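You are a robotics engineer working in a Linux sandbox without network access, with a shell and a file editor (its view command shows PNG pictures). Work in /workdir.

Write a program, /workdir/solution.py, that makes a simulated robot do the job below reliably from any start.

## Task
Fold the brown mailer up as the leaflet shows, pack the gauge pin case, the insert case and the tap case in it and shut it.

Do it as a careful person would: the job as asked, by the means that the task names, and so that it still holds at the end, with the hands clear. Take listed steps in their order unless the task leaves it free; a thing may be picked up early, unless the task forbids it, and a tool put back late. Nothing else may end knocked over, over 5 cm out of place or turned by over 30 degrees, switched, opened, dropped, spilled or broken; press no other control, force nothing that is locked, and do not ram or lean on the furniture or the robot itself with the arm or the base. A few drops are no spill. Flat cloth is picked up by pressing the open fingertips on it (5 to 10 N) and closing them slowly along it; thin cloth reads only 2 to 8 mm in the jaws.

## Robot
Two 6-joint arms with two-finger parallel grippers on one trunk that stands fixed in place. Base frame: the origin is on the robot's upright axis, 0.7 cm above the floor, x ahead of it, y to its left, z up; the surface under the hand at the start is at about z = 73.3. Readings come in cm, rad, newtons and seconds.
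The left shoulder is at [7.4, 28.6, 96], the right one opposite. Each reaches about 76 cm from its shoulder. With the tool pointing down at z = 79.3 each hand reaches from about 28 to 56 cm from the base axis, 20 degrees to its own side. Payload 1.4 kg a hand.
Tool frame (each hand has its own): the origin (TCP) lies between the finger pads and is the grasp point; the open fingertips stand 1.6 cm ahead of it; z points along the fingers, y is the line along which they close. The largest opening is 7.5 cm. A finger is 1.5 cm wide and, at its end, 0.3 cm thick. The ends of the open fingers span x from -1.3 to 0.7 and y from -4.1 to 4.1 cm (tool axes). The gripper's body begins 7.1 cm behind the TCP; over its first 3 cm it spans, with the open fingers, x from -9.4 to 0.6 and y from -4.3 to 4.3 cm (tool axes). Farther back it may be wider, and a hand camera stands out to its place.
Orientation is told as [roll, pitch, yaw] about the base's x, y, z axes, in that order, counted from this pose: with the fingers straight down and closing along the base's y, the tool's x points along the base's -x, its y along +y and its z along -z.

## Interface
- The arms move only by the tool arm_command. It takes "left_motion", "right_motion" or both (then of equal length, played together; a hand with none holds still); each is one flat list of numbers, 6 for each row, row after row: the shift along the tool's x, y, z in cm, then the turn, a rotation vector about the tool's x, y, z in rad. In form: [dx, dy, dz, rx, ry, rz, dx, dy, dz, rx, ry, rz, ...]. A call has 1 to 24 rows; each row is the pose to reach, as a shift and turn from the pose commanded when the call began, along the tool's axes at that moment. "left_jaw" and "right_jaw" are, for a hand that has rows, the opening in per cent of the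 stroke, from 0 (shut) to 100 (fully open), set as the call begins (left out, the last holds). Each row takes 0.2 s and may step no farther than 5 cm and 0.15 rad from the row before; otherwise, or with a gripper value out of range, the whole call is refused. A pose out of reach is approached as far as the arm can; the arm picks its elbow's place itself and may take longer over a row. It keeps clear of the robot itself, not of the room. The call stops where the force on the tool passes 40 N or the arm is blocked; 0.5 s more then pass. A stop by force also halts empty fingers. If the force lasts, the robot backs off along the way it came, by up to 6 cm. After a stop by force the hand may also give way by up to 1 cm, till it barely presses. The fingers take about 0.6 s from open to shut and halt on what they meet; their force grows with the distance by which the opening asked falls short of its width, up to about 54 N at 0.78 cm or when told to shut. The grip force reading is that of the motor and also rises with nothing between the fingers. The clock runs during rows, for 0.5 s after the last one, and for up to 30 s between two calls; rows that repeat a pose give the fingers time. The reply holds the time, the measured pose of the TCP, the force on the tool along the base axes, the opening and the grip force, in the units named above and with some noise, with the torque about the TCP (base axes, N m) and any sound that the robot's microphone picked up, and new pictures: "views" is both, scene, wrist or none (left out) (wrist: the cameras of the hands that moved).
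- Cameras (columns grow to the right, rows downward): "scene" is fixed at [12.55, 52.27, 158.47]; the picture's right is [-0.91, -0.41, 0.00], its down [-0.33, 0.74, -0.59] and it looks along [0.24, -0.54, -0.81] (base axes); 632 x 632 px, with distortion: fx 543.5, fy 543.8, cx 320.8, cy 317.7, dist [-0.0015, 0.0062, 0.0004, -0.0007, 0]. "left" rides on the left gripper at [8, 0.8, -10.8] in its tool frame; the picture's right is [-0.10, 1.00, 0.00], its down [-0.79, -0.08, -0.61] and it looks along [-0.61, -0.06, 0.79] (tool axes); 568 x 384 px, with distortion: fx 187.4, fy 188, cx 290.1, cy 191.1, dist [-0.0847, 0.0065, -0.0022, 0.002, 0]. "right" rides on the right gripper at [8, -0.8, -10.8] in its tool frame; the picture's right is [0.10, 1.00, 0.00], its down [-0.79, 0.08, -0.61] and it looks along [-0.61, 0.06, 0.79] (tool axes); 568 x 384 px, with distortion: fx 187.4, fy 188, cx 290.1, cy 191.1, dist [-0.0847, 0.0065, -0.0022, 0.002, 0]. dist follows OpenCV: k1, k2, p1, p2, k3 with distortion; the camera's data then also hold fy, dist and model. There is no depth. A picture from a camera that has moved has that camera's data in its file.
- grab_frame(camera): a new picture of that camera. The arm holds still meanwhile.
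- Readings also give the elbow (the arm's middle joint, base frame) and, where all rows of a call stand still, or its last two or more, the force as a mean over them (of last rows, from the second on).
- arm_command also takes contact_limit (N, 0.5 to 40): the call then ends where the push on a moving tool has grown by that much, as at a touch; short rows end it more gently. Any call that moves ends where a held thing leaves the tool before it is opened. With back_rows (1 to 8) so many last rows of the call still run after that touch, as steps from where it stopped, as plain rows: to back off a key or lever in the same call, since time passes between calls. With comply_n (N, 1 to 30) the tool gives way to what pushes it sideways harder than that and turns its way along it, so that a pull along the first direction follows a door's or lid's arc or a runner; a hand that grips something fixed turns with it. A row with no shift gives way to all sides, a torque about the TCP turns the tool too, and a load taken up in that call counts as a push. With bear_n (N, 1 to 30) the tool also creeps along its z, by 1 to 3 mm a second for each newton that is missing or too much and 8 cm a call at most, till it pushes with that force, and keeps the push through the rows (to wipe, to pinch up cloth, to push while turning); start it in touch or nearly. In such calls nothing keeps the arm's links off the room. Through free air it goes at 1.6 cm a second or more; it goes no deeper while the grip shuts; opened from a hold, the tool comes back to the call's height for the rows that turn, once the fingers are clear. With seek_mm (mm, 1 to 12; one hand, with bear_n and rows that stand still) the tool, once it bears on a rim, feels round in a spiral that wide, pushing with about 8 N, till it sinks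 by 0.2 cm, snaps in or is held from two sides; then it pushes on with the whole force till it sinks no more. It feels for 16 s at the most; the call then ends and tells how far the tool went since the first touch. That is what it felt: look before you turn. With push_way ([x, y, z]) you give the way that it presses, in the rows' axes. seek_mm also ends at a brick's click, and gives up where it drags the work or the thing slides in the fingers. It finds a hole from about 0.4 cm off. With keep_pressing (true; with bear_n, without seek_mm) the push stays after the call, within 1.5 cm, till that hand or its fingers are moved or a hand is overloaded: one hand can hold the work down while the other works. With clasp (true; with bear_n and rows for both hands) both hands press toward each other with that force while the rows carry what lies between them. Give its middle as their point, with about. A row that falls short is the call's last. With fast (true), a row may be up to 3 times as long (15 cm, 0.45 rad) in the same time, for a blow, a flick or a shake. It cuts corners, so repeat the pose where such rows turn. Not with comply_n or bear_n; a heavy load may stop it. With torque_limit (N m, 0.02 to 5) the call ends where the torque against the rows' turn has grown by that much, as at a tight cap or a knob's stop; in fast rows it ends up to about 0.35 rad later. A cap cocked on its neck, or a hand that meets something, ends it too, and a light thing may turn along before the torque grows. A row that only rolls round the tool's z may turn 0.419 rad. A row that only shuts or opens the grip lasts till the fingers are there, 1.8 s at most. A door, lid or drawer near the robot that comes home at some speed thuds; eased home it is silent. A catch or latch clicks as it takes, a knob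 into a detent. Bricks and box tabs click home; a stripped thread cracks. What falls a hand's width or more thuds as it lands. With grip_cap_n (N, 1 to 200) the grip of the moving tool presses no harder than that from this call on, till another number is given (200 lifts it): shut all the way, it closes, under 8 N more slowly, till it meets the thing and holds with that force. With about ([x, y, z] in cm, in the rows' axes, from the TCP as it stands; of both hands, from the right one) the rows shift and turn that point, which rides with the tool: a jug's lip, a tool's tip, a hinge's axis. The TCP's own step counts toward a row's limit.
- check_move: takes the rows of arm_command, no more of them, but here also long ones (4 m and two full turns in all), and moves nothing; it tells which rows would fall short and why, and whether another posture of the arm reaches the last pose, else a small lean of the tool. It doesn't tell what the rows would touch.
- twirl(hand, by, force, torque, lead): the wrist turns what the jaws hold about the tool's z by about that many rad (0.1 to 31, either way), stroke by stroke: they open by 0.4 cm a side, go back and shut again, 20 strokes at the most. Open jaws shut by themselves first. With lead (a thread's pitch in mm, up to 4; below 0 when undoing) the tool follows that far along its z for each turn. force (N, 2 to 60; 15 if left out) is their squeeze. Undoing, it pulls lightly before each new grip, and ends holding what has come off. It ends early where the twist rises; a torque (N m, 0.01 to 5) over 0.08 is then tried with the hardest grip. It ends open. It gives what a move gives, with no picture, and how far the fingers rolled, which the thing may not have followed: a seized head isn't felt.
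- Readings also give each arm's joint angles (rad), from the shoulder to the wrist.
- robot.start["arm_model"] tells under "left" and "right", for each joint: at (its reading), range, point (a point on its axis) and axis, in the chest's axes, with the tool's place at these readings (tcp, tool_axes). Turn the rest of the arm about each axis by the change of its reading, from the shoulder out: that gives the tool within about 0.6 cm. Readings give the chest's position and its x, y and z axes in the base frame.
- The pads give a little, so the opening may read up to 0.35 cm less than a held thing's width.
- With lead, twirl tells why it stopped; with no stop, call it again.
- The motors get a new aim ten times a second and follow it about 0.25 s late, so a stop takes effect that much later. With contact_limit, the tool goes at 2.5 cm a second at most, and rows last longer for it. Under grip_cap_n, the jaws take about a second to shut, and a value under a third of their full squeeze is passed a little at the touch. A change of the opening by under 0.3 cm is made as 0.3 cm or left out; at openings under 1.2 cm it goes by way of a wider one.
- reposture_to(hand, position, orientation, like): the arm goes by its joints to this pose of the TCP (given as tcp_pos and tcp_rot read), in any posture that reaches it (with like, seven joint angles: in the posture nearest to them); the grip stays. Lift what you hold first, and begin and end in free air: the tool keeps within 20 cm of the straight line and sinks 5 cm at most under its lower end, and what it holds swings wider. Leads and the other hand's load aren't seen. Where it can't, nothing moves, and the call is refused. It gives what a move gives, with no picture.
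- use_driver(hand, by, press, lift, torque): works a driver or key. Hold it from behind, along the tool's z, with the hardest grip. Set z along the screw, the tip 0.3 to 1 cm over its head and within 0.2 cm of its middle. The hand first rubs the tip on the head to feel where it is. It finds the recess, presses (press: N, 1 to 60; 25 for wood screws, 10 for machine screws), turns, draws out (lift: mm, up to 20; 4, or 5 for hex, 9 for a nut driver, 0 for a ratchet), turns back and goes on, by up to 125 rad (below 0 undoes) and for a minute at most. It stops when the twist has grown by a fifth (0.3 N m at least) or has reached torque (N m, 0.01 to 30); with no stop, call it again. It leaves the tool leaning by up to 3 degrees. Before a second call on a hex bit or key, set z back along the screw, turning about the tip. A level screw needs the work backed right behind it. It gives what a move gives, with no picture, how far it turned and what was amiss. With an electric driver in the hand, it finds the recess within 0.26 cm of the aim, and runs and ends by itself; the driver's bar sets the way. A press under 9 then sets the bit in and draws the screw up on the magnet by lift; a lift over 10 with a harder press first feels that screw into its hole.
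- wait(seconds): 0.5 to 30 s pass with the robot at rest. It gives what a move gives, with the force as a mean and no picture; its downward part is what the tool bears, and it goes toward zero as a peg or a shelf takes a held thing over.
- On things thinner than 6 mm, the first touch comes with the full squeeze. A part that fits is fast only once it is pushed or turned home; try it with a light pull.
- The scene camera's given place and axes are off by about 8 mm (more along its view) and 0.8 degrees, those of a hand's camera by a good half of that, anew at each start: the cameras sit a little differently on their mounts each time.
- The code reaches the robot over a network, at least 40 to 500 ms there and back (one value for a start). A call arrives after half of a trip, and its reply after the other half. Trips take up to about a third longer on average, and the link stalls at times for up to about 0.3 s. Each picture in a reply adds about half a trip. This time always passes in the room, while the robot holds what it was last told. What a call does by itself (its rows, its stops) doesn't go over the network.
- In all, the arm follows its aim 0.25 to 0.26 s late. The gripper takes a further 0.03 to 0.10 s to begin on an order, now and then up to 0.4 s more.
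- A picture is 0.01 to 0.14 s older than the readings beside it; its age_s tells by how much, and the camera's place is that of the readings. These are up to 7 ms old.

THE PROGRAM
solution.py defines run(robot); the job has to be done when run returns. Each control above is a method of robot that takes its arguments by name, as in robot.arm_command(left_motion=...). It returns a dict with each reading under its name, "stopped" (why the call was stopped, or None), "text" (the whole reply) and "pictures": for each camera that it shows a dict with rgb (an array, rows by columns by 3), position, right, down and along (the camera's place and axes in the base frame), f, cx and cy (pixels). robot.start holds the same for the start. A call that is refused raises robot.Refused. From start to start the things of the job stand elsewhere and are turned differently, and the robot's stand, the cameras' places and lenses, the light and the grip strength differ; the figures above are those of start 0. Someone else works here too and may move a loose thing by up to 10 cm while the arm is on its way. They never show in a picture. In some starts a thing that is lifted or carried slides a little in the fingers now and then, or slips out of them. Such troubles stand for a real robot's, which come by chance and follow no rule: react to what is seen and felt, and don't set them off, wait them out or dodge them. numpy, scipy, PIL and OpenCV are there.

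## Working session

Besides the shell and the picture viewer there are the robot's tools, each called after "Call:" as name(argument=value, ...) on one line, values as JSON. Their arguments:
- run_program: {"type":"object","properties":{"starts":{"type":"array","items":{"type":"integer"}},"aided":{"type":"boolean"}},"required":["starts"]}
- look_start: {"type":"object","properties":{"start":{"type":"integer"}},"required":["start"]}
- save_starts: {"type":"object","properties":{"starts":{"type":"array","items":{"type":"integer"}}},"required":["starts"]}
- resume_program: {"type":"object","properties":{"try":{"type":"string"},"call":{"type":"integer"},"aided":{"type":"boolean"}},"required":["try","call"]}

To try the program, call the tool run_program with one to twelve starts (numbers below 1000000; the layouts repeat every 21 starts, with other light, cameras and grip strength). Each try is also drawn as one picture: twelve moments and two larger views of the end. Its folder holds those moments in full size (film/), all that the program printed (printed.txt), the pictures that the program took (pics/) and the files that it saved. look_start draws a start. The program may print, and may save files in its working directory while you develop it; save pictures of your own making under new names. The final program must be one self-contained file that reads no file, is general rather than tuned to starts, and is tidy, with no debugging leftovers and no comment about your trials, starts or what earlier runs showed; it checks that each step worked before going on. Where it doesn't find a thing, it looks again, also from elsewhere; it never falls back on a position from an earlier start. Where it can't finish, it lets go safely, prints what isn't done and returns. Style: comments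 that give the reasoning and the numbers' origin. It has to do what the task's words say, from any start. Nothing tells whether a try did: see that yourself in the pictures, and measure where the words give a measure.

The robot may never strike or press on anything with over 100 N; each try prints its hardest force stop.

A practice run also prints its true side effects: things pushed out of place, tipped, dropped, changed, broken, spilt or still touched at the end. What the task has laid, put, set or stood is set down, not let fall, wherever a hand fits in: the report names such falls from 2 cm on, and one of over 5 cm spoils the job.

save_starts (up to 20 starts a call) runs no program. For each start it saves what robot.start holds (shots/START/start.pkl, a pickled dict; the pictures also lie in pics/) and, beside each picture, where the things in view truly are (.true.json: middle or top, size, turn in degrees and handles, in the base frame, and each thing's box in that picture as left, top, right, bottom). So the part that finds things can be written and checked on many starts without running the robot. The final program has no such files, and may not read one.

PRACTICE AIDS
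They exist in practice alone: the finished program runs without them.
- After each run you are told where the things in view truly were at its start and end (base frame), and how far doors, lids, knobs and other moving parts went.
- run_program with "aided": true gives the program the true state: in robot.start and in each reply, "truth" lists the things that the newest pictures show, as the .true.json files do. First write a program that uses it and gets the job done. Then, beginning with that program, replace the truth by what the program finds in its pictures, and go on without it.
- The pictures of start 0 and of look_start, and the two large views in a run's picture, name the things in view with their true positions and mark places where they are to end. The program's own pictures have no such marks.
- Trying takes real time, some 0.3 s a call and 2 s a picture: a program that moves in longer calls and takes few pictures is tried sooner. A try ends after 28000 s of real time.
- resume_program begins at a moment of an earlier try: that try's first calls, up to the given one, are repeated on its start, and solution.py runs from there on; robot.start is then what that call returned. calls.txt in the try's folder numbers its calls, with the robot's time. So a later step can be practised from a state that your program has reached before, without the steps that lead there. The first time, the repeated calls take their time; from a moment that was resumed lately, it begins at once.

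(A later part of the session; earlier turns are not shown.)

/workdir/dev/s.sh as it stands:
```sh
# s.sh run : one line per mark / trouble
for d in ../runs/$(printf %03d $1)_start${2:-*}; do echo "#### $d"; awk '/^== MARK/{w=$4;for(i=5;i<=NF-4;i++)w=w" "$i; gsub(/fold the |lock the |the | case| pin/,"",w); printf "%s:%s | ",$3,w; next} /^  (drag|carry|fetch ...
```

Call:
run_program(starts=[6,8,10,12,13,15,16,17], aided=true)

```text
start 6: the program ran to its end; ended at 1424 s after 869 calls; force stops 0; side effects: none; picture: runs/053_start6/film.png
truly, at the start (base frame, cm): brown mailer middle [28.6, 14.2, 74.5], turned -76.0 degrees; gauge pin case middle [37.1, -14.2, 75.2], turned 75.0 degrees; brown mailer inside top [28.9, 14.3, 74.6], turned -76.0 degrees; insert case middle [23.7, 50.6, 75.1], turned -129.0 degrees; tap case middle [50.4, -22.9, 75.1], turned 50.0 degrees; brown mailer left back ear middle [33.6, 27.7, 74.5], turned to 0.0 degrees (shut 90.0, open 0.0); brown mailer left wall top middle [24.7, 29.7, 74.5], turned to 0.0 degrees (shut 90.0, open 0.0); brown mailer left outer wall middle [25.4, 26.6, 74.5], turned to -0.0 degrees (shut 90.0, open 0.0); brown mailer left inner wall middle [23.9, 32.8, 74.5], turned to 0.0 degrees (shut 90.0, open 0.0); brown mailer left lid wing middle [41.9, 28.7, 74.5], turned to 0.0 degrees (shut 90.0, open 0.0); brown mailer left front ear middle [17.7, 23.7, 74.5], turned to -0.0 degrees (shut 90.0, open 0.0); brown mailer back wall middle [36.6, 16.3, 74.5], turned to -0.0 degrees (shut 90.0, open 0.0); brown mailer lid middle [44.5, 18.2, 74.5], turned to -0.0 degrees (shut 90.0, open 0.0); brown mailer front wall middle [20.5, 12.2, 74.5], turned to 0.0 degrees (shut 90.0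, open 0.0); brown mailer tuck flap middle [52.0, 20.1, 74.5], turned to -0.0 degrees (shut 90.0, open 0.0); brown mailer right back ear middle [39.4, 4.7, 74.5], turned to 0.0 degrees (shut 90.0, open 0.0)
truly, at the end (base frame, cm): brown mailer left wall top middle [31.8, 12.2, 80.3], turned to 83.9 degrees (shut 90.0, open 0.0); brown mailer left lid wing middle [32.1, 11.5, 77.9], turned to 89.0 degrees (shut 90.0, open 0.0); brown mailer left outer wall middle [31.7, 12.5, 77.4], turned to 89.5 degrees (shut 90.0, open 0.0); brown mailer left inner wall middle [31.9, 11.9, 77.5], turned to 95.3 degrees (shut 90.0, open 0.0); brown mailer right wall top middle [38.4, -5.6, 80.3], turned to 85.4 degrees (shut 90.0, open 0.0); brown mailer lid middle [35.1, 3.3, 80.0], turned to 91.3 degrees (shut 90.0, open 0.0); brown mailer right outer wall middle [38.5, -5.9, 77.4], turned to 89.5 degrees (shut 90.0, open 0.0); brown mailer right inner wall middle [38.3, -5.3, 77.5], turned to 93.9 degrees (shut 90.0, open 0.0); brown mailer back wall middle [40.1, 5.2, 77.4], turned to 91.2 degrees (shut 90.0, open 0.0); brown mailer front wall middle [30.0, 1.4, 77.4], turned to 89.2 degrees (shut 90.0, open 0.0); leaflet middle [77.4, 14.5, 87.6], turned -85.0 degrees
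truly, parts that move: brown mailer left back ear turns from 90 (shut) to 0 (open) degrees: 0 at the start, -41.1 to 152.3 on the way, 89.5 at the end; brown mailer left wall top turns from 90 (shut) to 0 (open) degrees: 0 at the start, -0.1 to 99.3 on the way, 83.9 at the end; brown mailer left outer wall turns from 90 (shut) to 0 (open) degrees: -0 at the start, -0 to 90.5 on the way, 89.5 at the end; brown mailer left inner wall turns from 90 (shut) to 0 (open) degrees: 0 at the start, 0 to 97.9 on the way, 95.3 at the end; brown mailer left lid wing turns from 90 (shut) to 0 (open) degrees: 0 at the start, -30.4 to 154.6 on the way, 89 at the end; brown mailer left front ear turns from 90 (shut) to 0 (open) degrees: -0 at the start, -21.3 to 148.8 on the way, 89.5 at the end; brown mailer back wall turns from 90 (shut) to 0 (open) degrees: -0 at the start, -0 to 150.1 on the way, 91.2 at the end; brown mailer lid turns from 90 (shut) to 0 (open) degrees: -0 at the start, -37.9 to 91.3 on the way, 91.3 at the end

start 8: the program ran to its end; ended at 2120 s after 1110 calls; force stops 0; side effects: none; picture: runs/053_start8/film.png
truly, at the start (base frame, cm): brown mailer middle [50.5, 20.1, 75.1], turned 149.0 degrees; gauge pin case middle [54.7, -11.8, 75.8], turned 59.0 degrees; brown mailer inside top [50.2, 19.7, 75.3], turned 149.0 degrees; insert case middle [41.1, 57.1, 75.8], turned -113.0 degrees; tap case middle [43.3, -17.5, 75.8], turned -109.0 degrees; brown mailer right inner wall middle [34.1, 30.1, 75.1], turned to 0.0 degrees (shut 90.0, open 0.0); brown mailer right wall top middle [36.8, 28.4, 75.1], turned to 0.0 degrees (shut 90.0, open 0.0); brown mailer tuck flap middle [37.8, -0.6, 75.1], turned to -0.0 degrees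 (shut 90.0, open 0.0); brown mailer right outer wall middle [39.6, 26.7, 75.1], turned to -0.0 degrees (shut 90.0, open 0.0); brown mailer right back ear middle [36.1, 19.3, 75.1], turned to 0.0 degrees (shut 90.0, open 0.0); brown mailer right lid wing middle [32.6, 11.7, 75.1], turned to 0.0 degrees (shut 90.0, open 0.0); brown mailer lid middle [41.9, 6.1, 75.1], turned to -0.0 degrees (shut 90.0, open 0.0); brown mailer right front ear middle [44.6, 33.2, 75.1], turned to -0.0 degrees (shut 90.0, open 0.0); brown mailer left lid wing middle [51.1, 0.4, 75.1], turned to 0.0 degrees (shut 90.0, open 0.0); brown mailer back wall middle [46.1, 13.0, 75.1], turned to -0.0 degrees (shut 90.0, open 0.0); brown mailer front wall middle [54.8, 27.1, 75.1], turned to 0.0 degrees (shut 90.0, open 0.0)
truly, at the end (base frame, cm): brown mailer middle [48.1, -8.4, 75.1], turned -93.0 degrees; gauge pin case middle [48.4, -14.5, 76.1], turned 2.0 degrees; brown mailer inside top [48.5, -8.4, 75.3], turned -93.0 degrees; insert case middle [50.3, -6.0, 76.1], turned 87.0 degrees; tap case middle [46.3, -5.1, 76.1], turned -94.0 degrees; brown mailer tuck flap middle [42.3, -8.1, 86.6], turned to 43.9 degrees (shut 90.0, open 0.0); brown mailer right lid wing middle [47.4, -17.1, 82.2], turned to 89.3 degrees (shut 90.0, open 0.0); brown mailer right wall top middle [47.7, -17.9, 81.0], turned to 83.6 degrees (shut 90.0, open 0.0); brown mailer lid middle [49.1, -8.4, 83.9], turned to 53.6 degrees (shut 90.0, open 0.0); brown mailer right outer wall middle [47.6, -18.2, 78.0], turned to 89.6 degrees (shut 90.0, open 0.0); brown mailer front wall middle [42.7, -8.1, 78.0], turned to 90.8 degrees (shut 90.0, open 0.0); brown mailer left lid wing middle [48.2, 0.3, 82.2], turned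 to 90.6 degrees (shut 90.0, open 0.0); brown mailer left wall top middle [48.5, 1.1, 80.9], turned to 86.5 degrees (shut 90.0, open 0.0); brown mailer back wall middle [53.4, -8.6, 78.0], turned to 91.2 degrees (shut 90.0, open 0.0); brown mailer left outer wall middle [48.5, 1.5, 78.0], turned to 89.5 degrees (shut 90.0, open 0.0)
truly, parts that move: brown mailer right inner wall turns from 90 (shut) to 0 (open) degrees: 0 at the start, 0 to 99.8 on the way, 95.6 at the end; brown mailer right wall top turns from 90 (shut) to 0 (open) degrees: 0 at the start, 0 to 98.9 on the way, 83.6 at the end; brown mailer tuck flap turns from 90 (shut) to 0 (open) degrees: -0 at the start, -14.2 to 93.6 on the way, 43.9 at the end; brown mailer right outer wall turns from 90 (shut) to 0 (open) degrees: -0 at the start, -0 to 90.5 on the way, 89.6 at the end; brown mailer right back ear turns from 90 (shut) to 0 (open) degrees: 0 at the start, -27.9 to 159.1 on the way, 89.5 at the end; brown mailer right lid wing turns from 90 (shut) to 0 (open) degrees: 0 at the start, -22.1 to 156.5 on the way, 89.3 at the end; brown mailer lid turns from 90 (shut) to 0 (open) degrees: -0 at the start, -7.1 to 86.7 on the way, 53.6 at the end; brown mailer right front ear turns from 90 (shut) to 0 (open) degrees: -0 at the start, -49 to 151.9 on the way, 89.5 at the end

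start 10: the program ran to its end; ended at 1038 s after 641 calls; force stops 0; side effects: none; picture: runs/053_start10/film.png
truly, at the start (base frame, cm): brown mailer middle [42.4, 4.8, 73.7], turned -71.0 degrees; gauge pin case middle [37.5, -19.7, 74.4], turned -54.0 degrees; brown mailer inside top [42.8, 4.9, 73.8], turned -71.0 degrees; insert case middle [49.0, 45.1, 74.3], turned 170.0 degrees; tap case middle [56.7, -22.7, 74.3], turned -79.0 degrees; brown mailer left front ear middle [30.9, 13.4, 73.7], turned to -0.0 degrees (shut 90.0, open 0.0); brown mailer left wall top middle [37.3, 19.9, 73.7], turned to 0.0 degrees (shut 90.0, open 0.0); brown mailer left outer wall middle [38.3, 16.8, 73.7], turned to -0.0 degrees (shut 90.0, open 0.0); brown mailer left inner wall middle [36.2, 22.9, 73.7], turned to 0.0 degrees (shut 90.0, open 0.0); brown mailer front wall middle [34.6, 2.1, 73.7], turned to 0.0 degrees (shut 90.0, open 0.0); brown mailer left back ear middle [46.3, 18.6, 73.7], turned to 0.0 degrees (shut 90.0, open 0.0); brown mailer back wall middle [50.3, 7.5, 73.7], turned to -0.0 degrees (shut 90.0, open 0.0); brown mailer left lid wing middle [54.5, 20.3, 73.7], turned to 0.0 degrees (shut 90.0, open 0.0); brown mailer right front ear middle [38.5, -9.1, 73.7], turned to -0.0 degrees (shut 90.0, open 0.0); brown mailer right outer wall middle [46.5, -7.3, 73.7], turned to -0.0 degrees (shut 90.0, open 0.0); brown mailer lid middle [58.0, 10.1, 73.7], turned to -0.0 degrees (shut 90.0, open 0.0)
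truly, at the end (base frame, cm): brown mailer middle [43.0, -9.0, 73.7], turned -93.0 degrees; gauge pin case middle [44.4, -40.9, 74.4], turned -16.0 degrees; brown mailer inside top [43.4, -9.0, 73.8], turned -93.0 degrees; insert case middle [49.0, 45.1, 74.3], turned 170.0 degrees; tap case middle [55.5, -49.0, 74.3], turned 159.0 degrees; brown mailer tuck flap middle [48.5, -9.2, 92.5], turned to 0.0 degrees (shut 90.0, open 0.0); brown mailer right lid wing middle [47.9, -20.0, 84.8], turned to 1.3 degrees (shut 90.0, open 0.0); brown mailer right wall top middle [42.5, -18.5, 79.5], turned to 86.9 degrees (shut 90.0, open 0.0); brown mailer lid middle [48.5, -9.2, 84.7], turned to 0.3 degrees (shut 90.0, open 0.0); brown mailer right inner wall middle [42.6, -18.1, 76.6], turned to 92.4 degrees (shut 90.0, open 0.0); brown mailer right outer wall middle [42.5, -18.8, 76.6], turned to 89.5 degrees (shut 90.0, open 0.0); brown mailer front wall middle [37.6, -8.7, 76.5], turned to 89.9 degrees (shut 90.0, open 0.0); brown mailer left lid wing middle [49.3, 1.5, 84.8], turned to -6.9 degrees (shut 90.0, open 0.0); brown mailer back wall middle [48.4, -9.2, 76.6], turned to 89.3 degrees (shut 90.0, open 0.0); brown mailer left wall top middle [43.5, 0.5, 79.5], turned to 83.3 degrees (shut 90.0, open 0.0); brown mailer left outer wall middle [43.5, 0.9, 76.6], turned to 89.5 degrees (shut 90.0, open 0.0)
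truly, parts that move: brown mailer left front ear turns from 90 (shut) to 0 (open) degrees: -0 at the start, -41.2 to 144.8 on the way, 89.5 at the end; brown mailer left wall top turns from 90 (shut) to 0 (open) degrees: 0 at the start, -0.1 to 99.2 on the way, 83.3 at the end; brown mailer left outer wall turns from 90 (shut) to 0 (open) degrees: -0 at the start, -1.7 to 90.4 on the way, 89.5 at the end; brown mailer left inner wall turns from 90 (shut) to 0 (open) degrees: 0 at the start, 0 to 99.1 on the way, 96 at the end; brown mailer front wall turns from 90 (shut) to 0 (open) degrees: 0 at the start, 0 to 151.5 on the way, 89.9 at the end; brown mailer left back ear turns from 90 (shut) to 0 (open) degrees: 0 at the start, -27 to 149.2 on the way, 89.5 at the end; brown mailer back wall turns from 90 (shut) to 0 (open) degrees: -0 at the start, -0.2 to 147.8 on the way, 89.3 at the end; brown mailer left lid wing turns from 90 (shut) to 0 (open) degrees: 0 at the start, -22.1 to 0.7 on the way, -6.9 at the end

start 12: the program ran to its end; ended at 1423 s after 834 calls; force stops 0; side effects: none; picture: runs/053_start12/film.png
truly, at the start (base frame, cm): brown mailer middle [45.6, 0.8, 74.2], turned -14.0 degrees; gauge pin case middle [36.5, -23.0, 74.9], turned 122.0 degrees; brown mailer inside top [45.7, 1.2, 74.4], turned -14.0 degrees; insert case middle [35.8, 40.5, 74.9], turned -132.0 degrees; tap case middle [28.6, -14.3, 74.9], turned -86.0 degrees; brown mailer left back ear middle [36.1, 11.6, 74.2], turned to 0.0 degrees (shut 90.0, open 0.0); brown mailer left wall top middle [30.1, 4.7, 74.2], turned to 0.0 degrees (shut 90.0, open 0.0); brown mailer left inner wall middle [27.0, 5.5, 74.2], turned to 0.0 degrees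 (shut 90.0, open 0.0); brown mailer left outer wall middle [33.2, 3.9, 74.2], turned to -0.0 degrees (shut 90.0, open 0.0); brown mailer left lid wing middle [39.2, 19.5, 74.2], turned to 0.0 degrees (shut 90.0, open 0.0); brown mailer front wall middle [43.5, -7.2, 74.2], turned to 0.0 degrees (shut 90.0, open 0.0); brown mailer left front ear middle [32.1, -4.2, 74.2], turned to -0.0 degrees (shut 90.0, open 0.0); brown mailer back wall middle [47.6, 8.9, 74.2], turned to -0.0 degrees (shut 90.0, open 0.0); brown mailer lid middle [49.6, 16.7, 74.2], turned to -0.0 degrees (shut 90.0, open 0.0); brown mailer right front ear middle [55.1, -10.0, 74.2], turned to -0.0 degrees (shut 90.0, open 0.0); brown mailer tuck flap middle [51.6, 24.3, 74.2], turned to -0.0 degrees (shut 90.0, open 0.0)
truly, at the end (base frame, cm): brown mailer right wall top middle [38.4, -21.8, 80.0], turned to 86.8 degrees (shut 90.0, open 0.0); brown mailer lid middle [39.2, -12.3, 79.8], turned to 91.5 degrees (shut 90.0, open 0.0); brown mailer right lid wing middle [38.6, -21.0, 77.7], turned to 89.7 degrees (shut 90.0, open 0.0); brown mailer right inner wall middle [38.4, -21.4, 77.2], turned to 92.5 degrees (shut 90.0, open 0.0); brown mailer right outer wall middle [38.4, -22.1, 77.1], turned to 89.5 degrees (shut 90.0, open 0.0); brown mailer front wall middle [33.8, -11.9, 77.1], turned to 89.4 degrees (shut 90.0, open 0.0); brown mailer back wall middle [44.5, -12.7, 77.1], turned to 91.1 degrees (shut 90.0, open 0.0); brown mailer left wall top middle [40.0, -2.8, 80.0], turned to 89.4 degrees (shut 90.0, open 0.0); brown mailer left inner wall middle [40.0, -3.2, 77.2], turned to 89.9 degrees (shut 90.0, open 0.0); brown mailer left outer wall middle [40.0, -2.5, 77.1], turned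 to 89.5 degrees (shut 90.0, open 0.0)
truly, parts that move: brown mailer left back ear turns from 90 (shut) to 0 (open) degrees: 0 at the start, -26.1 to 149.3 on the way, 89.5 at the end; brown mailer left wall top turns from 90 (shut) to 0 (open) degrees: 0 at the start, -0.2 to 98.9 on the way, 89.4 at the end; brown mailer left inner wall turns from 90 (shut) to 0 (open) degrees: 0 at the start, 0 to 96.8 on the way, 89.9 at the end; brown mailer left outer wall turns from 90 (shut) to 0 (open) degrees: -0 at the start, -0 to 90.5 on the way, 89.5 at the end; brown mailer left lid wing turns from 90 (shut) to 0 (open) degrees: 0 at the start, -16.1 to 153.9 on the way, 88.9 at the end; brown mailer front wall turns from 90 (shut) to 0 (open) degrees: 0 at the start, 0 to 152.4 on the way, 89.4 at the end; brown mailer left front ear turns from 90 (shut) to 0 (open) degrees: -0 at the start, -44.7 to 155.7 on the way, 89.5 at the end; brown mailer back wall turns from 90 (shut) to 0 (open) degrees: -0 at the start, -0.1 to 147.7 on the way, 91.1 at the end

start 13: the program ran to its end; ended at 1935 s after 1010 calls; force stops 0; side effects: none; picture: runs/053_start13/film.png
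truly, at the start (base frame, cm): brown mailer middle [26.9, -3.8, 73.2], turned -104.0 degrees; gauge pin case middle [28.2, -38.1, 73.9], turned -34.0 degrees; brown mailer inside top [27.2, -3.9, 73.4], turned -104.0 degrees; insert case middle [31.1, 24.7, 73.9], turned 56.0 degrees; tap case middle [40.4, -43.2, 73.9], turned -41.0 degrees; brown mailer front wall middle [18.8, -1.8, 73.2], turned to 0.0 degrees (shut 90.0, open 0.0); brown mailer left outer wall middle [29.9, 8.5, 73.2], turned to -0.0 degrees (shut 90.0, open 0.0); brown mailer back wall middle [34.9, -5.8, 73.2], turned to -0.0 degrees (shut 90.0, open 0.0); brown mailer left front ear middle [21.8, 9.6, 73.2], turned to -0.0 degrees (shut 90.0, open 0.0); brown mailer left back ear middle [37.6, 5.7, 73.2], turned to 0.0 degrees (shut 90.0, open 0.0); brown mailer left wall top middle [30.7, 11.7, 73.2], turned to 0.0 degrees (shut 90.0, open 0.0); brown mailer left inner wall middle [31.5, 14.8, 73.2], turned to 0.0 degrees (shut 90.0, open 0.0); brown mailer right outer wall middle [23.8, -16.2, 73.2], turned to -0.0 degrees (shut 90.0, open 0.0); brown mailer right front ear middle [16.1, -13.4, 73.2], turned to -0.0 degrees (shut 90.0, open 0.0); brown mailer lid middle [42.8, -7.8, 73.2], turned to -0.0 degrees (shut 90.0, open 0.0); brown mailer right back ear middle [31.9, -17.3, 73.2], turned to 0.0 degrees (shut 90.0, open 0.0)
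truly, at the end (base frame, cm): brown mailer right wall top middle [42.5, -18.5, 79.1], turned to 82.8 degrees (shut 90.0, open 0.0); brown mailer right lid wing middle [43.0, -17.7, 76.7], turned to 93.8 degrees (shut 90.0, open 0.0); brown mailer right outer wall middle [42.3, -18.8, 76.1], turned to 89.6 degrees (shut 90.0, open 0.0); brown mailer lid middle [47.4, -10.4, 78.8], turned to 91.5 degrees (shut 90.0, open 0.0); brown mailer front wall middle [42.7, -7.6, 76.1], turned to 89.4 degrees (shut 90.0, open 0.0); brown mailer back wall middle [52.0, -13.1, 76.1], turned to 91.0 degrees (shut 90.0, open 0.0); brown mailer left wall top middle [52.3, -2.2, 79.0], turned to 85.5 degrees (shut 90.0, open 0.0); brown mailer left inner wall middle [52.1, -2.5, 76.2], turned to 93.8 degrees (shut 90.0, open 0.0); brown mailer left outer wall middle [52.4, -1.9, 76.1], turned to 89.5 degrees (shut 90.0, open 0.0); leaflet middle [76.3, -8.3, 86.3], turned -74.0 degrees
truly, parts that move: brown mailer front wall turns from 90 (shut) to 0 (open) degrees: 0 at the start, 0 to 151.4 on the way, 89.4 at the end; brown mailer left outer wall turns from 90 (shut) to 0 (open) degrees: -0 at the start, -0 to 90.5 on the way, 89.5 at the end; brown mailer back wall turns from 90 (shut) to 0 (open) degrees: -0 at the start, -0 to 151.9 on the way, 91 at the end; brown mailer left front ear turns from 90 (shut) to 0 (open) degrees: -0 at the start, -40.8 to 139.8 on the way, 89.5 at the end; brown mailer left back ear turns from 90 (shut) to 0 (open) degrees: 0 at the start, -43.9 to 149 on the way, 89.5 at the end; brown mailer left wall top turns from 90 (shut) to 0 (open) degrees: 0 at the start, -0.1 to 99.1 on the way, 85.5 at the end; brown mailer left inner wall turns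 from 90 (shut) to 0 (open) degrees: 0 at the start, 0 to 95.7 on the way, 93.8 at the end; brown mailer right outer wall turns from 90 (shut) to 0 (open) degrees: -0 at the start, -0 to 90.4 on the way, 89.6 at the end

start 15: the program ran to its end; ended at 1312 s after 695 calls; force stops 1, the hardest at 40 N; side effects: none; picture: runs/053_start15/film.png
truly, at the start (base frame, cm): brown mailer middle [40.2, 11.8, 73.1], turned -53.0 degrees; gauge pin case middle [44.2, -20.1, 73.8], turned -37.0 degrees; brown mailer inside top [40.6, 12.1, 73.3], turned -53.0 degrees; insert case middle [47.8, 54.9, 73.8], turned 158.0 degrees; tap case middle [48.0, -11.5, 73.8], turned -2.0 degrees; brown mailer left wall top middle [30.6, 24.6, 73.1], turned to 0.0 degrees (shut 90.0, open 0.0); brown mailer left outer wall middle [32.6, 22.0, 73.1], turned to -0.0 degrees (shut 90.0, open 0.0); brown mailer left inner wall middle [28.7, 27.2, 73.1], turned to 0.0 degrees (shut 90.0, open 0.0); brown mailer front wall middle [33.6, 6.9, 73.1], turned to 0.0 degrees (shut 90.0, open 0.0); brown mailer left back ear middle [39.6, 26.2, 73.1], turned to 0.0 degrees (shut 90.0, open 0.0); brown mailer right front ear middle [40.8, -2.5, 73.1], turned to -0.0 degrees (shut 90.0, open 0.0); brown mailer left front ear middle [26.6, 16.4, 73.1], turned to -0.0 degrees (shut 90.0, open 0.0); brown mailer left lid wing middle [46.9, 30.4, 73.1], turned to 0.0 degrees (shut 90.0, open 0.0); brown mailer back wall middle [46.9, 16.8, 73.1], turned to -0.0 degrees (shut 90.0, open 0.0); brown mailer right outer wall middle [47.9, 1.7, 73.1], turned to -0.0 degrees (shut 90.0, open 0.0); brown mailer right wall top middle [49.8, -0.9, 73.1], turned to 0.0 degrees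 (shut 90.0, open 0.0)
truly, at the end (base frame, cm): brown mailer middle [43.7, 7.1, 73.1], turned -72.0 degrees; gauge pin case middle [45.7, 2.6, 74.1], turned 18.0 degrees; brown mailer inside top [44.1, 7.2, 73.3], turned -72.0 degrees; insert case middle [47.8, 54.9, 73.8], turned 158.0 degrees; tap case middle [36.3, 35.6, 73.8], turned 13.0 degrees; brown mailer left lid wing middle [45.9, 19.1, 84.3], turned to -11.1 degrees (shut 90.0, open 0.0); brown mailer tuck flap middle [48.9, 8.8, 92.0], turned to 0.0 degrees (shut 90.0, open 0.0); brown mailer left wall top middle [40.8, 16.1, 79.0], turned to 87.5 degrees (shut 90.0, open 0.0); brown mailer lid middle [48.9, 8.8, 84.2], turned to 0.5 degrees (shut 90.0, open 0.0); brown mailer left outer wall middle [40.7, 16.4, 76.1], turned to 89.5 degrees (shut 90.0, open 0.0); brown mailer left inner wall middle [40.9, 15.8, 76.1], turned to 91.8 degrees (shut 90.0, open 0.0); brown mailer front wall middle [38.5, 5.4, 76.0], turned to 89.7 degrees (shut 90.0, open 0.0); brown mailer back wall middle [48.9, 8.8, 76.1], turned to 89.5 degrees (shut 90.0, open 0.0); brown mailer right wall top middle [46.6, -2.0, 79.0], turned to 82.0 degrees (shut 90.0, open 0.0); brown mailer right lid wing middle [52.2, -1.5, 84.3], turned to -0.7 degrees (shut 90.0, open 0.0); brown mailer right front ear middle [43.7, -2.9, 75.9], turned to 89.5 degrees (shut 90.0, open 0.0)
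truly, parts that move: brown mailer left wall top turns from 90 (shut) to 0 (open) degrees: 0 at the start, 0 to 98.9 on the way, 87.5 at the end; brown mailer left outer wall turns from 90 (shut) to 0 (open) degrees: -0 at the start, -0 to 90.4 on the way, 89.5 at the end; brown mailer left inner wall turns from 90 (shut) to 0 (open) degrees: 0 at the start, 0 to 94 on the way, 91.8 at the end; brown mailer front wall turns from 90 (shut) to 0 (open) degrees: 0 at the start, 0 to 151.7 on the way, 89.7 at the end; brown mailer left back ear turns from 90 (shut) to 0 (open) degrees: 0 at the start, -42.7 to 157.1 on the way, 89.5 at the end; brown mailer right front ear turns from 90 (shut) to 0 (open) degrees: -0 at the start, -41.8 to 151.8 on the way, 89.5 at the end; brown mailer left front ear turns from 90 (shut) to 0 (open) degrees: -0 at the start, -41.8 to 147.2 on the way, 89.5 at the end; brown mailer left lid wing turns from 90 (shut) to 0 (open) degrees: 0 at the start, -32.2 to 0 on the way, -11.1 at the end

start 16: the program ran to its end; ended at 1652 s after 926 calls; force stops 0; side effects: none; picture: runs/053_start16/film.png
truly, at the start (base frame, cm): brown mailer middle [38.7, 11.0, 74.7], turned 24.0 degrees; gauge pin case middle [41.4, -38.1, 75.4], turned 131.0 degrees; brown mailer inside top [38.5, 11.4, 74.9], turned 24.0 degrees; insert case middle [34.1, 46.2, 75.4], turned 170.0 degrees; tap case middle [56.9, -16.7, 75.4], turned 12.0 degrees; brown mailer left front ear middle [31.1, -1.2, 74.7], turned to -0.0 degrees (shut 90.0, open 0.0); brown mailer left wall top middle [24.0, 4.6, 74.7], turned to -0.0 degrees (shut 90.0, open 0.0); brown mailer left inner wall middle [21.1, 3.4, 74.7], turned to -0.0 degrees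 (shut 90.0, open 0.0); brown mailer left outer wall middle [27.0, 5.9, 74.7], turned to -0.0 degrees (shut 90.0, open 0.0); brown mailer front wall middle [42.0, 3.4, 74.7], turned to 0.0 degrees (shut 90.0, open 0.0); brown mailer left back ear middle [24.6, 13.8, 74.7], turned to 0.0 degrees (shut 90.0, open 0.0); brown mailer back wall middle [35.4, 18.6, 74.7], turned to -0.0 degrees (shut 90.0, open 0.0); brown mailer left lid wing middle [22.2, 21.8, 74.7], turned to 0.0 degrees (shut 90.0, open 0.0); brown mailer lid middle [32.1, 26.1, 74.7], turned to -0.0 degrees (shut 90.0, open 0.0); brown mailer right back ear middle [46.3, 23.2, 74.7], turned to 0.0 degrees (shut 90.0, open 0.0); brown mailer tuck flap middle [29.0, 33.2, 74.7], turned to -0.0 degrees (shut 90.0, open 0.0)
truly, at the end (base frame, cm): brown mailer right wall top middle [31.9, -18.1, 80.6], turned to 85.1 degrees (shut 90.0, open 0.0); brown mailer right lid wing middle [32.2, -17.4, 78.2], turned to 89.6 degrees (shut 90.0, open 0.0); brown mailer right inner wall middle [32.0, -17.7, 77.7], turned to 94.1 degrees (shut 90.0, open 0.0); brown mailer right outer wall middle [31.8, -18.4, 77.7], turned to 89.5 degrees (shut 90.0, open 0.0); brown mailer lid middle [35.3, -9.2, 80.3], turned to 91.4 degrees (shut 90.0, open 0.0); brown mailer back wall middle [40.3, -11.1, 77.7], turned to 91.1 degrees (shut 90.0, open 0.0); brown mailer front wall middle [30.2, -7.2, 77.6], turned to 89.3 degrees (shut 90.0, open 0.0); brown mailer left wall top middle [38.6, -0.3, 80.6], turned to 85.3 degrees (shut 90.0, open 0.0); brown mailer left outer wall middle [38.8, 0.0, 77.7], turned to 89.5 degrees (shut 90.0, open 0.0); brown mailer left inner wall middle [38.5, -0.6, 77.7], turned to 93.9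 degrees (shut 90.0, open 0.0)
truly, parts that move: brown mailer left front ear turns from 90 (shut) to 0 (open) degrees: -0 at the start, -42.5 to 147.8 on the way, 89.5 at the end; brown mailer left wall top turns from 90 (shut) to 0 (open) degrees: -0 at the start, -0.1 to 99.4 on the way, 85.3 at the end; brown mailer left inner wall turns from 90 (shut) to 0 (open) degrees: -0 at the start, -0 to 99.1 on the way, 93.9 at the end; brown mailer left outer wall turns from 90 (shut) to 0 (open) degrees: -0 at the start, -0 to 90.5 on the way, 89.5 at the end; brown mailer front wall turns from 90 (shut) to 0 (open) degrees: 0 at the start, 0 to 151.9 on the way, 89.3 at the end; brown mailer left back ear turns from 90 (shut) to 0 (open) degrees: 0 at the start, -41.1 to 152 on the way, 89.5 at the end; brown mailer back wall turns from 90 (shut) to 0 (open) degrees: -0 at the start, -0.1 to 149.9 on the way, 91.1 at the end; brown mailer left lid wing turns from 90 (shut) to 0 (open) degrees: 0 at the start, -32 to 156.1 on the way, 90.7 at the end

start 17: the program ran to its end; ended at 1494 s after 920 calls; force stops 1, the hardest at 40 N; side effects: none; picture: runs/053_start17/film.png
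truly, at the start (base frame, cm): brown mailer middle [38.8, 23.7, 73.4], turned -129.0 degrees; gauge pin case middle [40.0, -12.1, 74.1], turned -105.0 degrees; brown mailer inside top [39.1, 23.4, 73.5], turned -129.0 degrees; insert case middle [34.5, 47.2, 74.0], turned 14.0 degrees; tap case middle [31.8, -28.4, 74.0], turned -100.0 degrees; brown mailer right inner wall middle [26.6, 8.9, 73.4], turned to 0.0 degrees (shut 90.0, open 0.0); brown mailer front wall middle [32.4, 28.9, 73.4], turned to 0.0 degrees (shut 90.0, open 0.0); brown mailer left front ear middle [40.0, 38.0, 73.4], turned to -0.0 degrees (shut 90.0, open 0.0); brown mailer right wall top middle [28.6, 11.3, 73.4], turned to 0.0 degrees (shut 90.0, open 0.0); brown mailer right back ear middle [37.6, 9.3, 73.4], turned to 0.0 degrees (shut 90.0, open 0.0); brown mailer right outer wall middle [30.7, 13.8, 73.4], turned to -0.0 degrees (shut 90.0, open 0.0); brown mailer left outer wall middle [46.8, 33.6, 73.4], turned to -0.0 degrees (shut 90.0, open 0.0); brown mailer left wall top middle [48.9, 36.1, 73.4], turned to 0.0 degrees (shut 90.0, open 0.0); brown mailer right lid wing middle [44.7, 4.9, 73.4], turned to 0.0 degrees (shut 90.0, open 0.0); brown mailer left inner wall middle [50.9, 38.5, 73.4], turned to 0.0 degrees (shut 90.0, open 0.0); brown mailer right front ear middle [24.9, 19.7, 73.4], turned to -0.0 degrees (shut 90.0, open 0.0)
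truly, at the end (base frame, cm): brown mailer right wall top middle [38.0, -15.7, 79.2], turned to 83.3 degrees (shut 90.0, open 0.0); brown mailer right lid wing middle [37.9, -14.8, 76.8], turned to 93.2 degrees (shut 90.0, open 0.0); brown mailer right outer wall middle [38.1, -16.1, 76.3], turned to 89.6 degrees (shut 90.0, open 0.0); brown mailer lid middle [36.3, -6.4, 79.0], turned to 91.5 degrees (shut 90.0, open 0.0); brown mailer front wall middle [31.0, -7.3, 76.3], turned to 89.4 degrees (shut 90.0, open 0.0); brown mailer left wall top middle [34.6, 3.0, 79.2], turned to 86.9 degrees (shut 90.0, open 0.0); brown mailer left outer wall middle [34.5, 3.3, 76.3], turned to 89.5 degrees (shut 90.0, open 0.0); brown mailer left inner wall middle [34.7, 2.6, 76.4], turned to 92.3 degrees (shut 90.0, open 0.0)
truly, parts that move: brown mailer right inner wall turns from 90 (shut) to 0 (open) degrees: 0 at the start, 0 to 97.9 on the way, 95.9 at the end; brown mailer front wall turns from 90 (shut) to 0 (open) degrees: 0 at the start, 0 to 152.2 on the way, 89.4 at the end; brown mailer left front ear turns from 90 (shut) to 0 (open) degrees: -0 at the start, -43.8 to 150.2 on the way, 89.5 at the end; brown mailer right wall top turns from 90 (shut) to 0 (open) degrees: 0 at the start, 0 to 99 on the way, 83.3 at the end; brown mailer right back ear turns from 90 (shut) to 0 (open) degrees: 0 at the start, -27.9 to 157.8 on the way, 89.5 at the end; brown mailer right outer wall turns from 90 (shut) to 0 (open) degrees: -0 at the start, -0 to 90.5 on the way, 89.6 at the end; brown mailer left outer wall turns from 90 (shut) to 0 (open) degrees: -0 at the start, -0 to 90.5 on the way, 89.5 at the end; brown mailer left wall top turns from 90 (shut) to 0 (open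) degrees: 0 at the start, 0 to 99 on the way, 86.9 at the end
```

```bash
cd /workdir/dev; sh s.sh 53 | grep -v "heard: click" | cut -c1-330
```

```text
#### ../runs/053_start10
21:find mailer | drag 62:pry front wall up | drag 
   fold the front wall: the mailer is not where it was <fold_wall, approach]
drag 127:front wall | carry 263:back wall | carry 321:left front ear | 371:left back ear | 410:right front ear | 450:right back ear | 
532:left side wall | 
579:right side wall | 
      8    pack the gauge pin case: the gauge pin case is not where it was <pack, pick_up]
   GAVE UP pack the gauge pin case641:end | 
#### ../runs/053_start12
21:find mailer | 45:pry front wall up | drag 98:front wall | 155:back wall | carry 236:left front ear | 271:left back ear | 314:right front ear | 358:right back ear | 
  !! 435 stopped in row 5 (left hand): the held thing left the tool; the commanded pose is now the measured one
445:left side wall | 
  !! 482 stopped in row 4 (right hand): the held thing left the tool; the commanded pose is now the measured one
492:right side wall | 525:pack gauge | 567:pack gauge | carry 617:pack insert | carry 670:pack tap | 
   pack the insert case: the insert case is not where it was <pack, pick_up]
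carry 725:left lid wing | carry 765:right lid wing | 805:tuck flap | 834:shut lid | 
   DONE834:end | 
#### ../runs/053_start13
23:find mailer | drag 78:pry front wall up | drag 114:front wall | carry 187:back wall | carry 251:left front ear | 293:left back ear | 333:right front ear | 373:right back ear | 
  !! 460 stopped in row 5 (left hand): the held thing left the tool; the commanded pose is now the measured one
470:left side wall | 
516:right side wall | 
  !! 527 stopped in row 1 (right hand): the held thing left the tool; the commanded pose is now the measured one
   pack the gauge pin case: the right hand was stopped on its way <pack, picks_for_packing, put_aside, travel]
fetch 576:pack gauge | carry 632:pack insert | carry 
   pack the tap case: the tap case is not where it was <pack, pick_up]
697:pack tap | carry 742:left lid wing | carry 786:right lid wing | 826:tuck flap | carry 876:shut lid | 903:shut lid | 930:shut lid | 956:shut lid | 983:shut lid | 1010:shut lid | 
   DONE1010:end | 
#### ../runs/053_start15
21:find mailer | drag 58:pry front wall up | 87:pry front wall up | 113:front wall | carry 185:back wall | carry 245:left front ear | 
  !! 280 stopped in row 7 (left hand): the force on the tool passed its limit at 40 N (the readings are from after the stop); the commanded pose is no
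   fold the left back ear: the left hand was stopped <fold_ear, hem, follow]
373:left back ear | 411:right front ear | 451:right back ear | 
535:left side wall | 
580:right side wall | 616:pack gauge | carry 
      8    pack the insert case: the insert case is not to be seen <pack, pick_up, must_see]
   GAVE UP pack the insert case695:end | 
#### ../runs/053_start16
21:find mailer | 23:find insert | 45:pry front wall up | 69:pry front wall up | 
  !! 87 stopped in row 2 (left hand): the held thing left the tool; the commanded pose is now the measured one
   pry the front wall up: the left hand was stopped <pry, follow]
121:pry front wall up | drag 160:front wall | carry 257:back wall | carry 315:left front ear | 361:left back ear | 404:right front ear | 445:right back ear | 
  !! 532 stopped in row 4 (left hand): the held thing left the tool; the commanded pose is now the measured one
542:left side wall | 
  !! 580 stopped in row 4 (right hand): the held thing left the tool; the commanded pose is now the measured one
590:right side wall | 631:pack gauge | carry 
      2    pack the insert case: the insert case is not where it was <pack, pick_up]
695:pack insert | carry 746:pack tap | carry 788:left lid wing | carry 832:right lid wing | 872:tuck flap | carry 923:shut lid | 
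   DONE926:end | 
#### ../runs/053_start17
23:find mailer | drag 57:pry front wall up | 85:pry front wall up | 107:front wall | carry 176:back wall | carry 255:left front ear | carry 315:left back ear | 372:right front ear | 
  !! 400 stopped in row 7 (right hand): the force on the tool passed its limit at 40 N (the readings are from after the stop); the commanded pose is n
   fold the right back ear: the right hand was stopped <fold_ear, hem, follow]
456:right back ear | 
  !! 531 stopped in row 5 (left hand): the held thing left the tool; the commanded pose is now the measured one
541:left side wall | 
584:right side wall | 623:pack gauge | carry 670:pack insert | carry 723:pack tap | 759:pack insert | carry 801:left lid wing | carry 846:right lid wing | 887:tuck flap | 920:shut lid | 
   DONE920:end | 
#### ../runs/053_start6
21:find mailer | drag 59:pry front wall up | drag 95:front wall | carry 168:back wall | carry 261:left front ear | 301:left back ear | 346:right front ear | 386:right back ear | 
473:left side wall | 
524:right side wall | 563:pack gauge | carry 629:pack insert | 
   pack the insert case: the insert case is not where it was <pack, pick_up]
carry 694:pack tap | carry 734:left lid wing | carry 784:right lid wing | 819:tuck flap | carry 868:shut lid | 
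   DONE869:end | 
#### ../runs/053_start8
21:find mailer | 23:find insert | 50:pry front wall up | drag 86:front wall | carry 178:back wall | carry 238:left front ear | carry 315:left back ear | 352:right front ear | carry 411:right back ear | 
497:left side wall | 
  !! 531 stopped in row 4 (right hand): the held thing left the tool; the commanded pose is now the measured one
541:right side wall | 579:pack gauge | carry 631:pack insert | 
   pack the insert case: the insert case is not where it was <pack, pick_up]
carry 698:pack tap | 728:pack tap | 
   pack the tap case: the tap case is not to be seen <pack, must_see]
carry 806:left lid wing | carry 848:right lid wing | 886:tuck flap | 916:shut lid | 942:shut lid | 971:shut lid | 997:shut lid | 1024:shut lid | 1053:shut lid | 1081:shut lid | 1110:shut lid | 
   GAVE UP shut the lid1110:end | 
```

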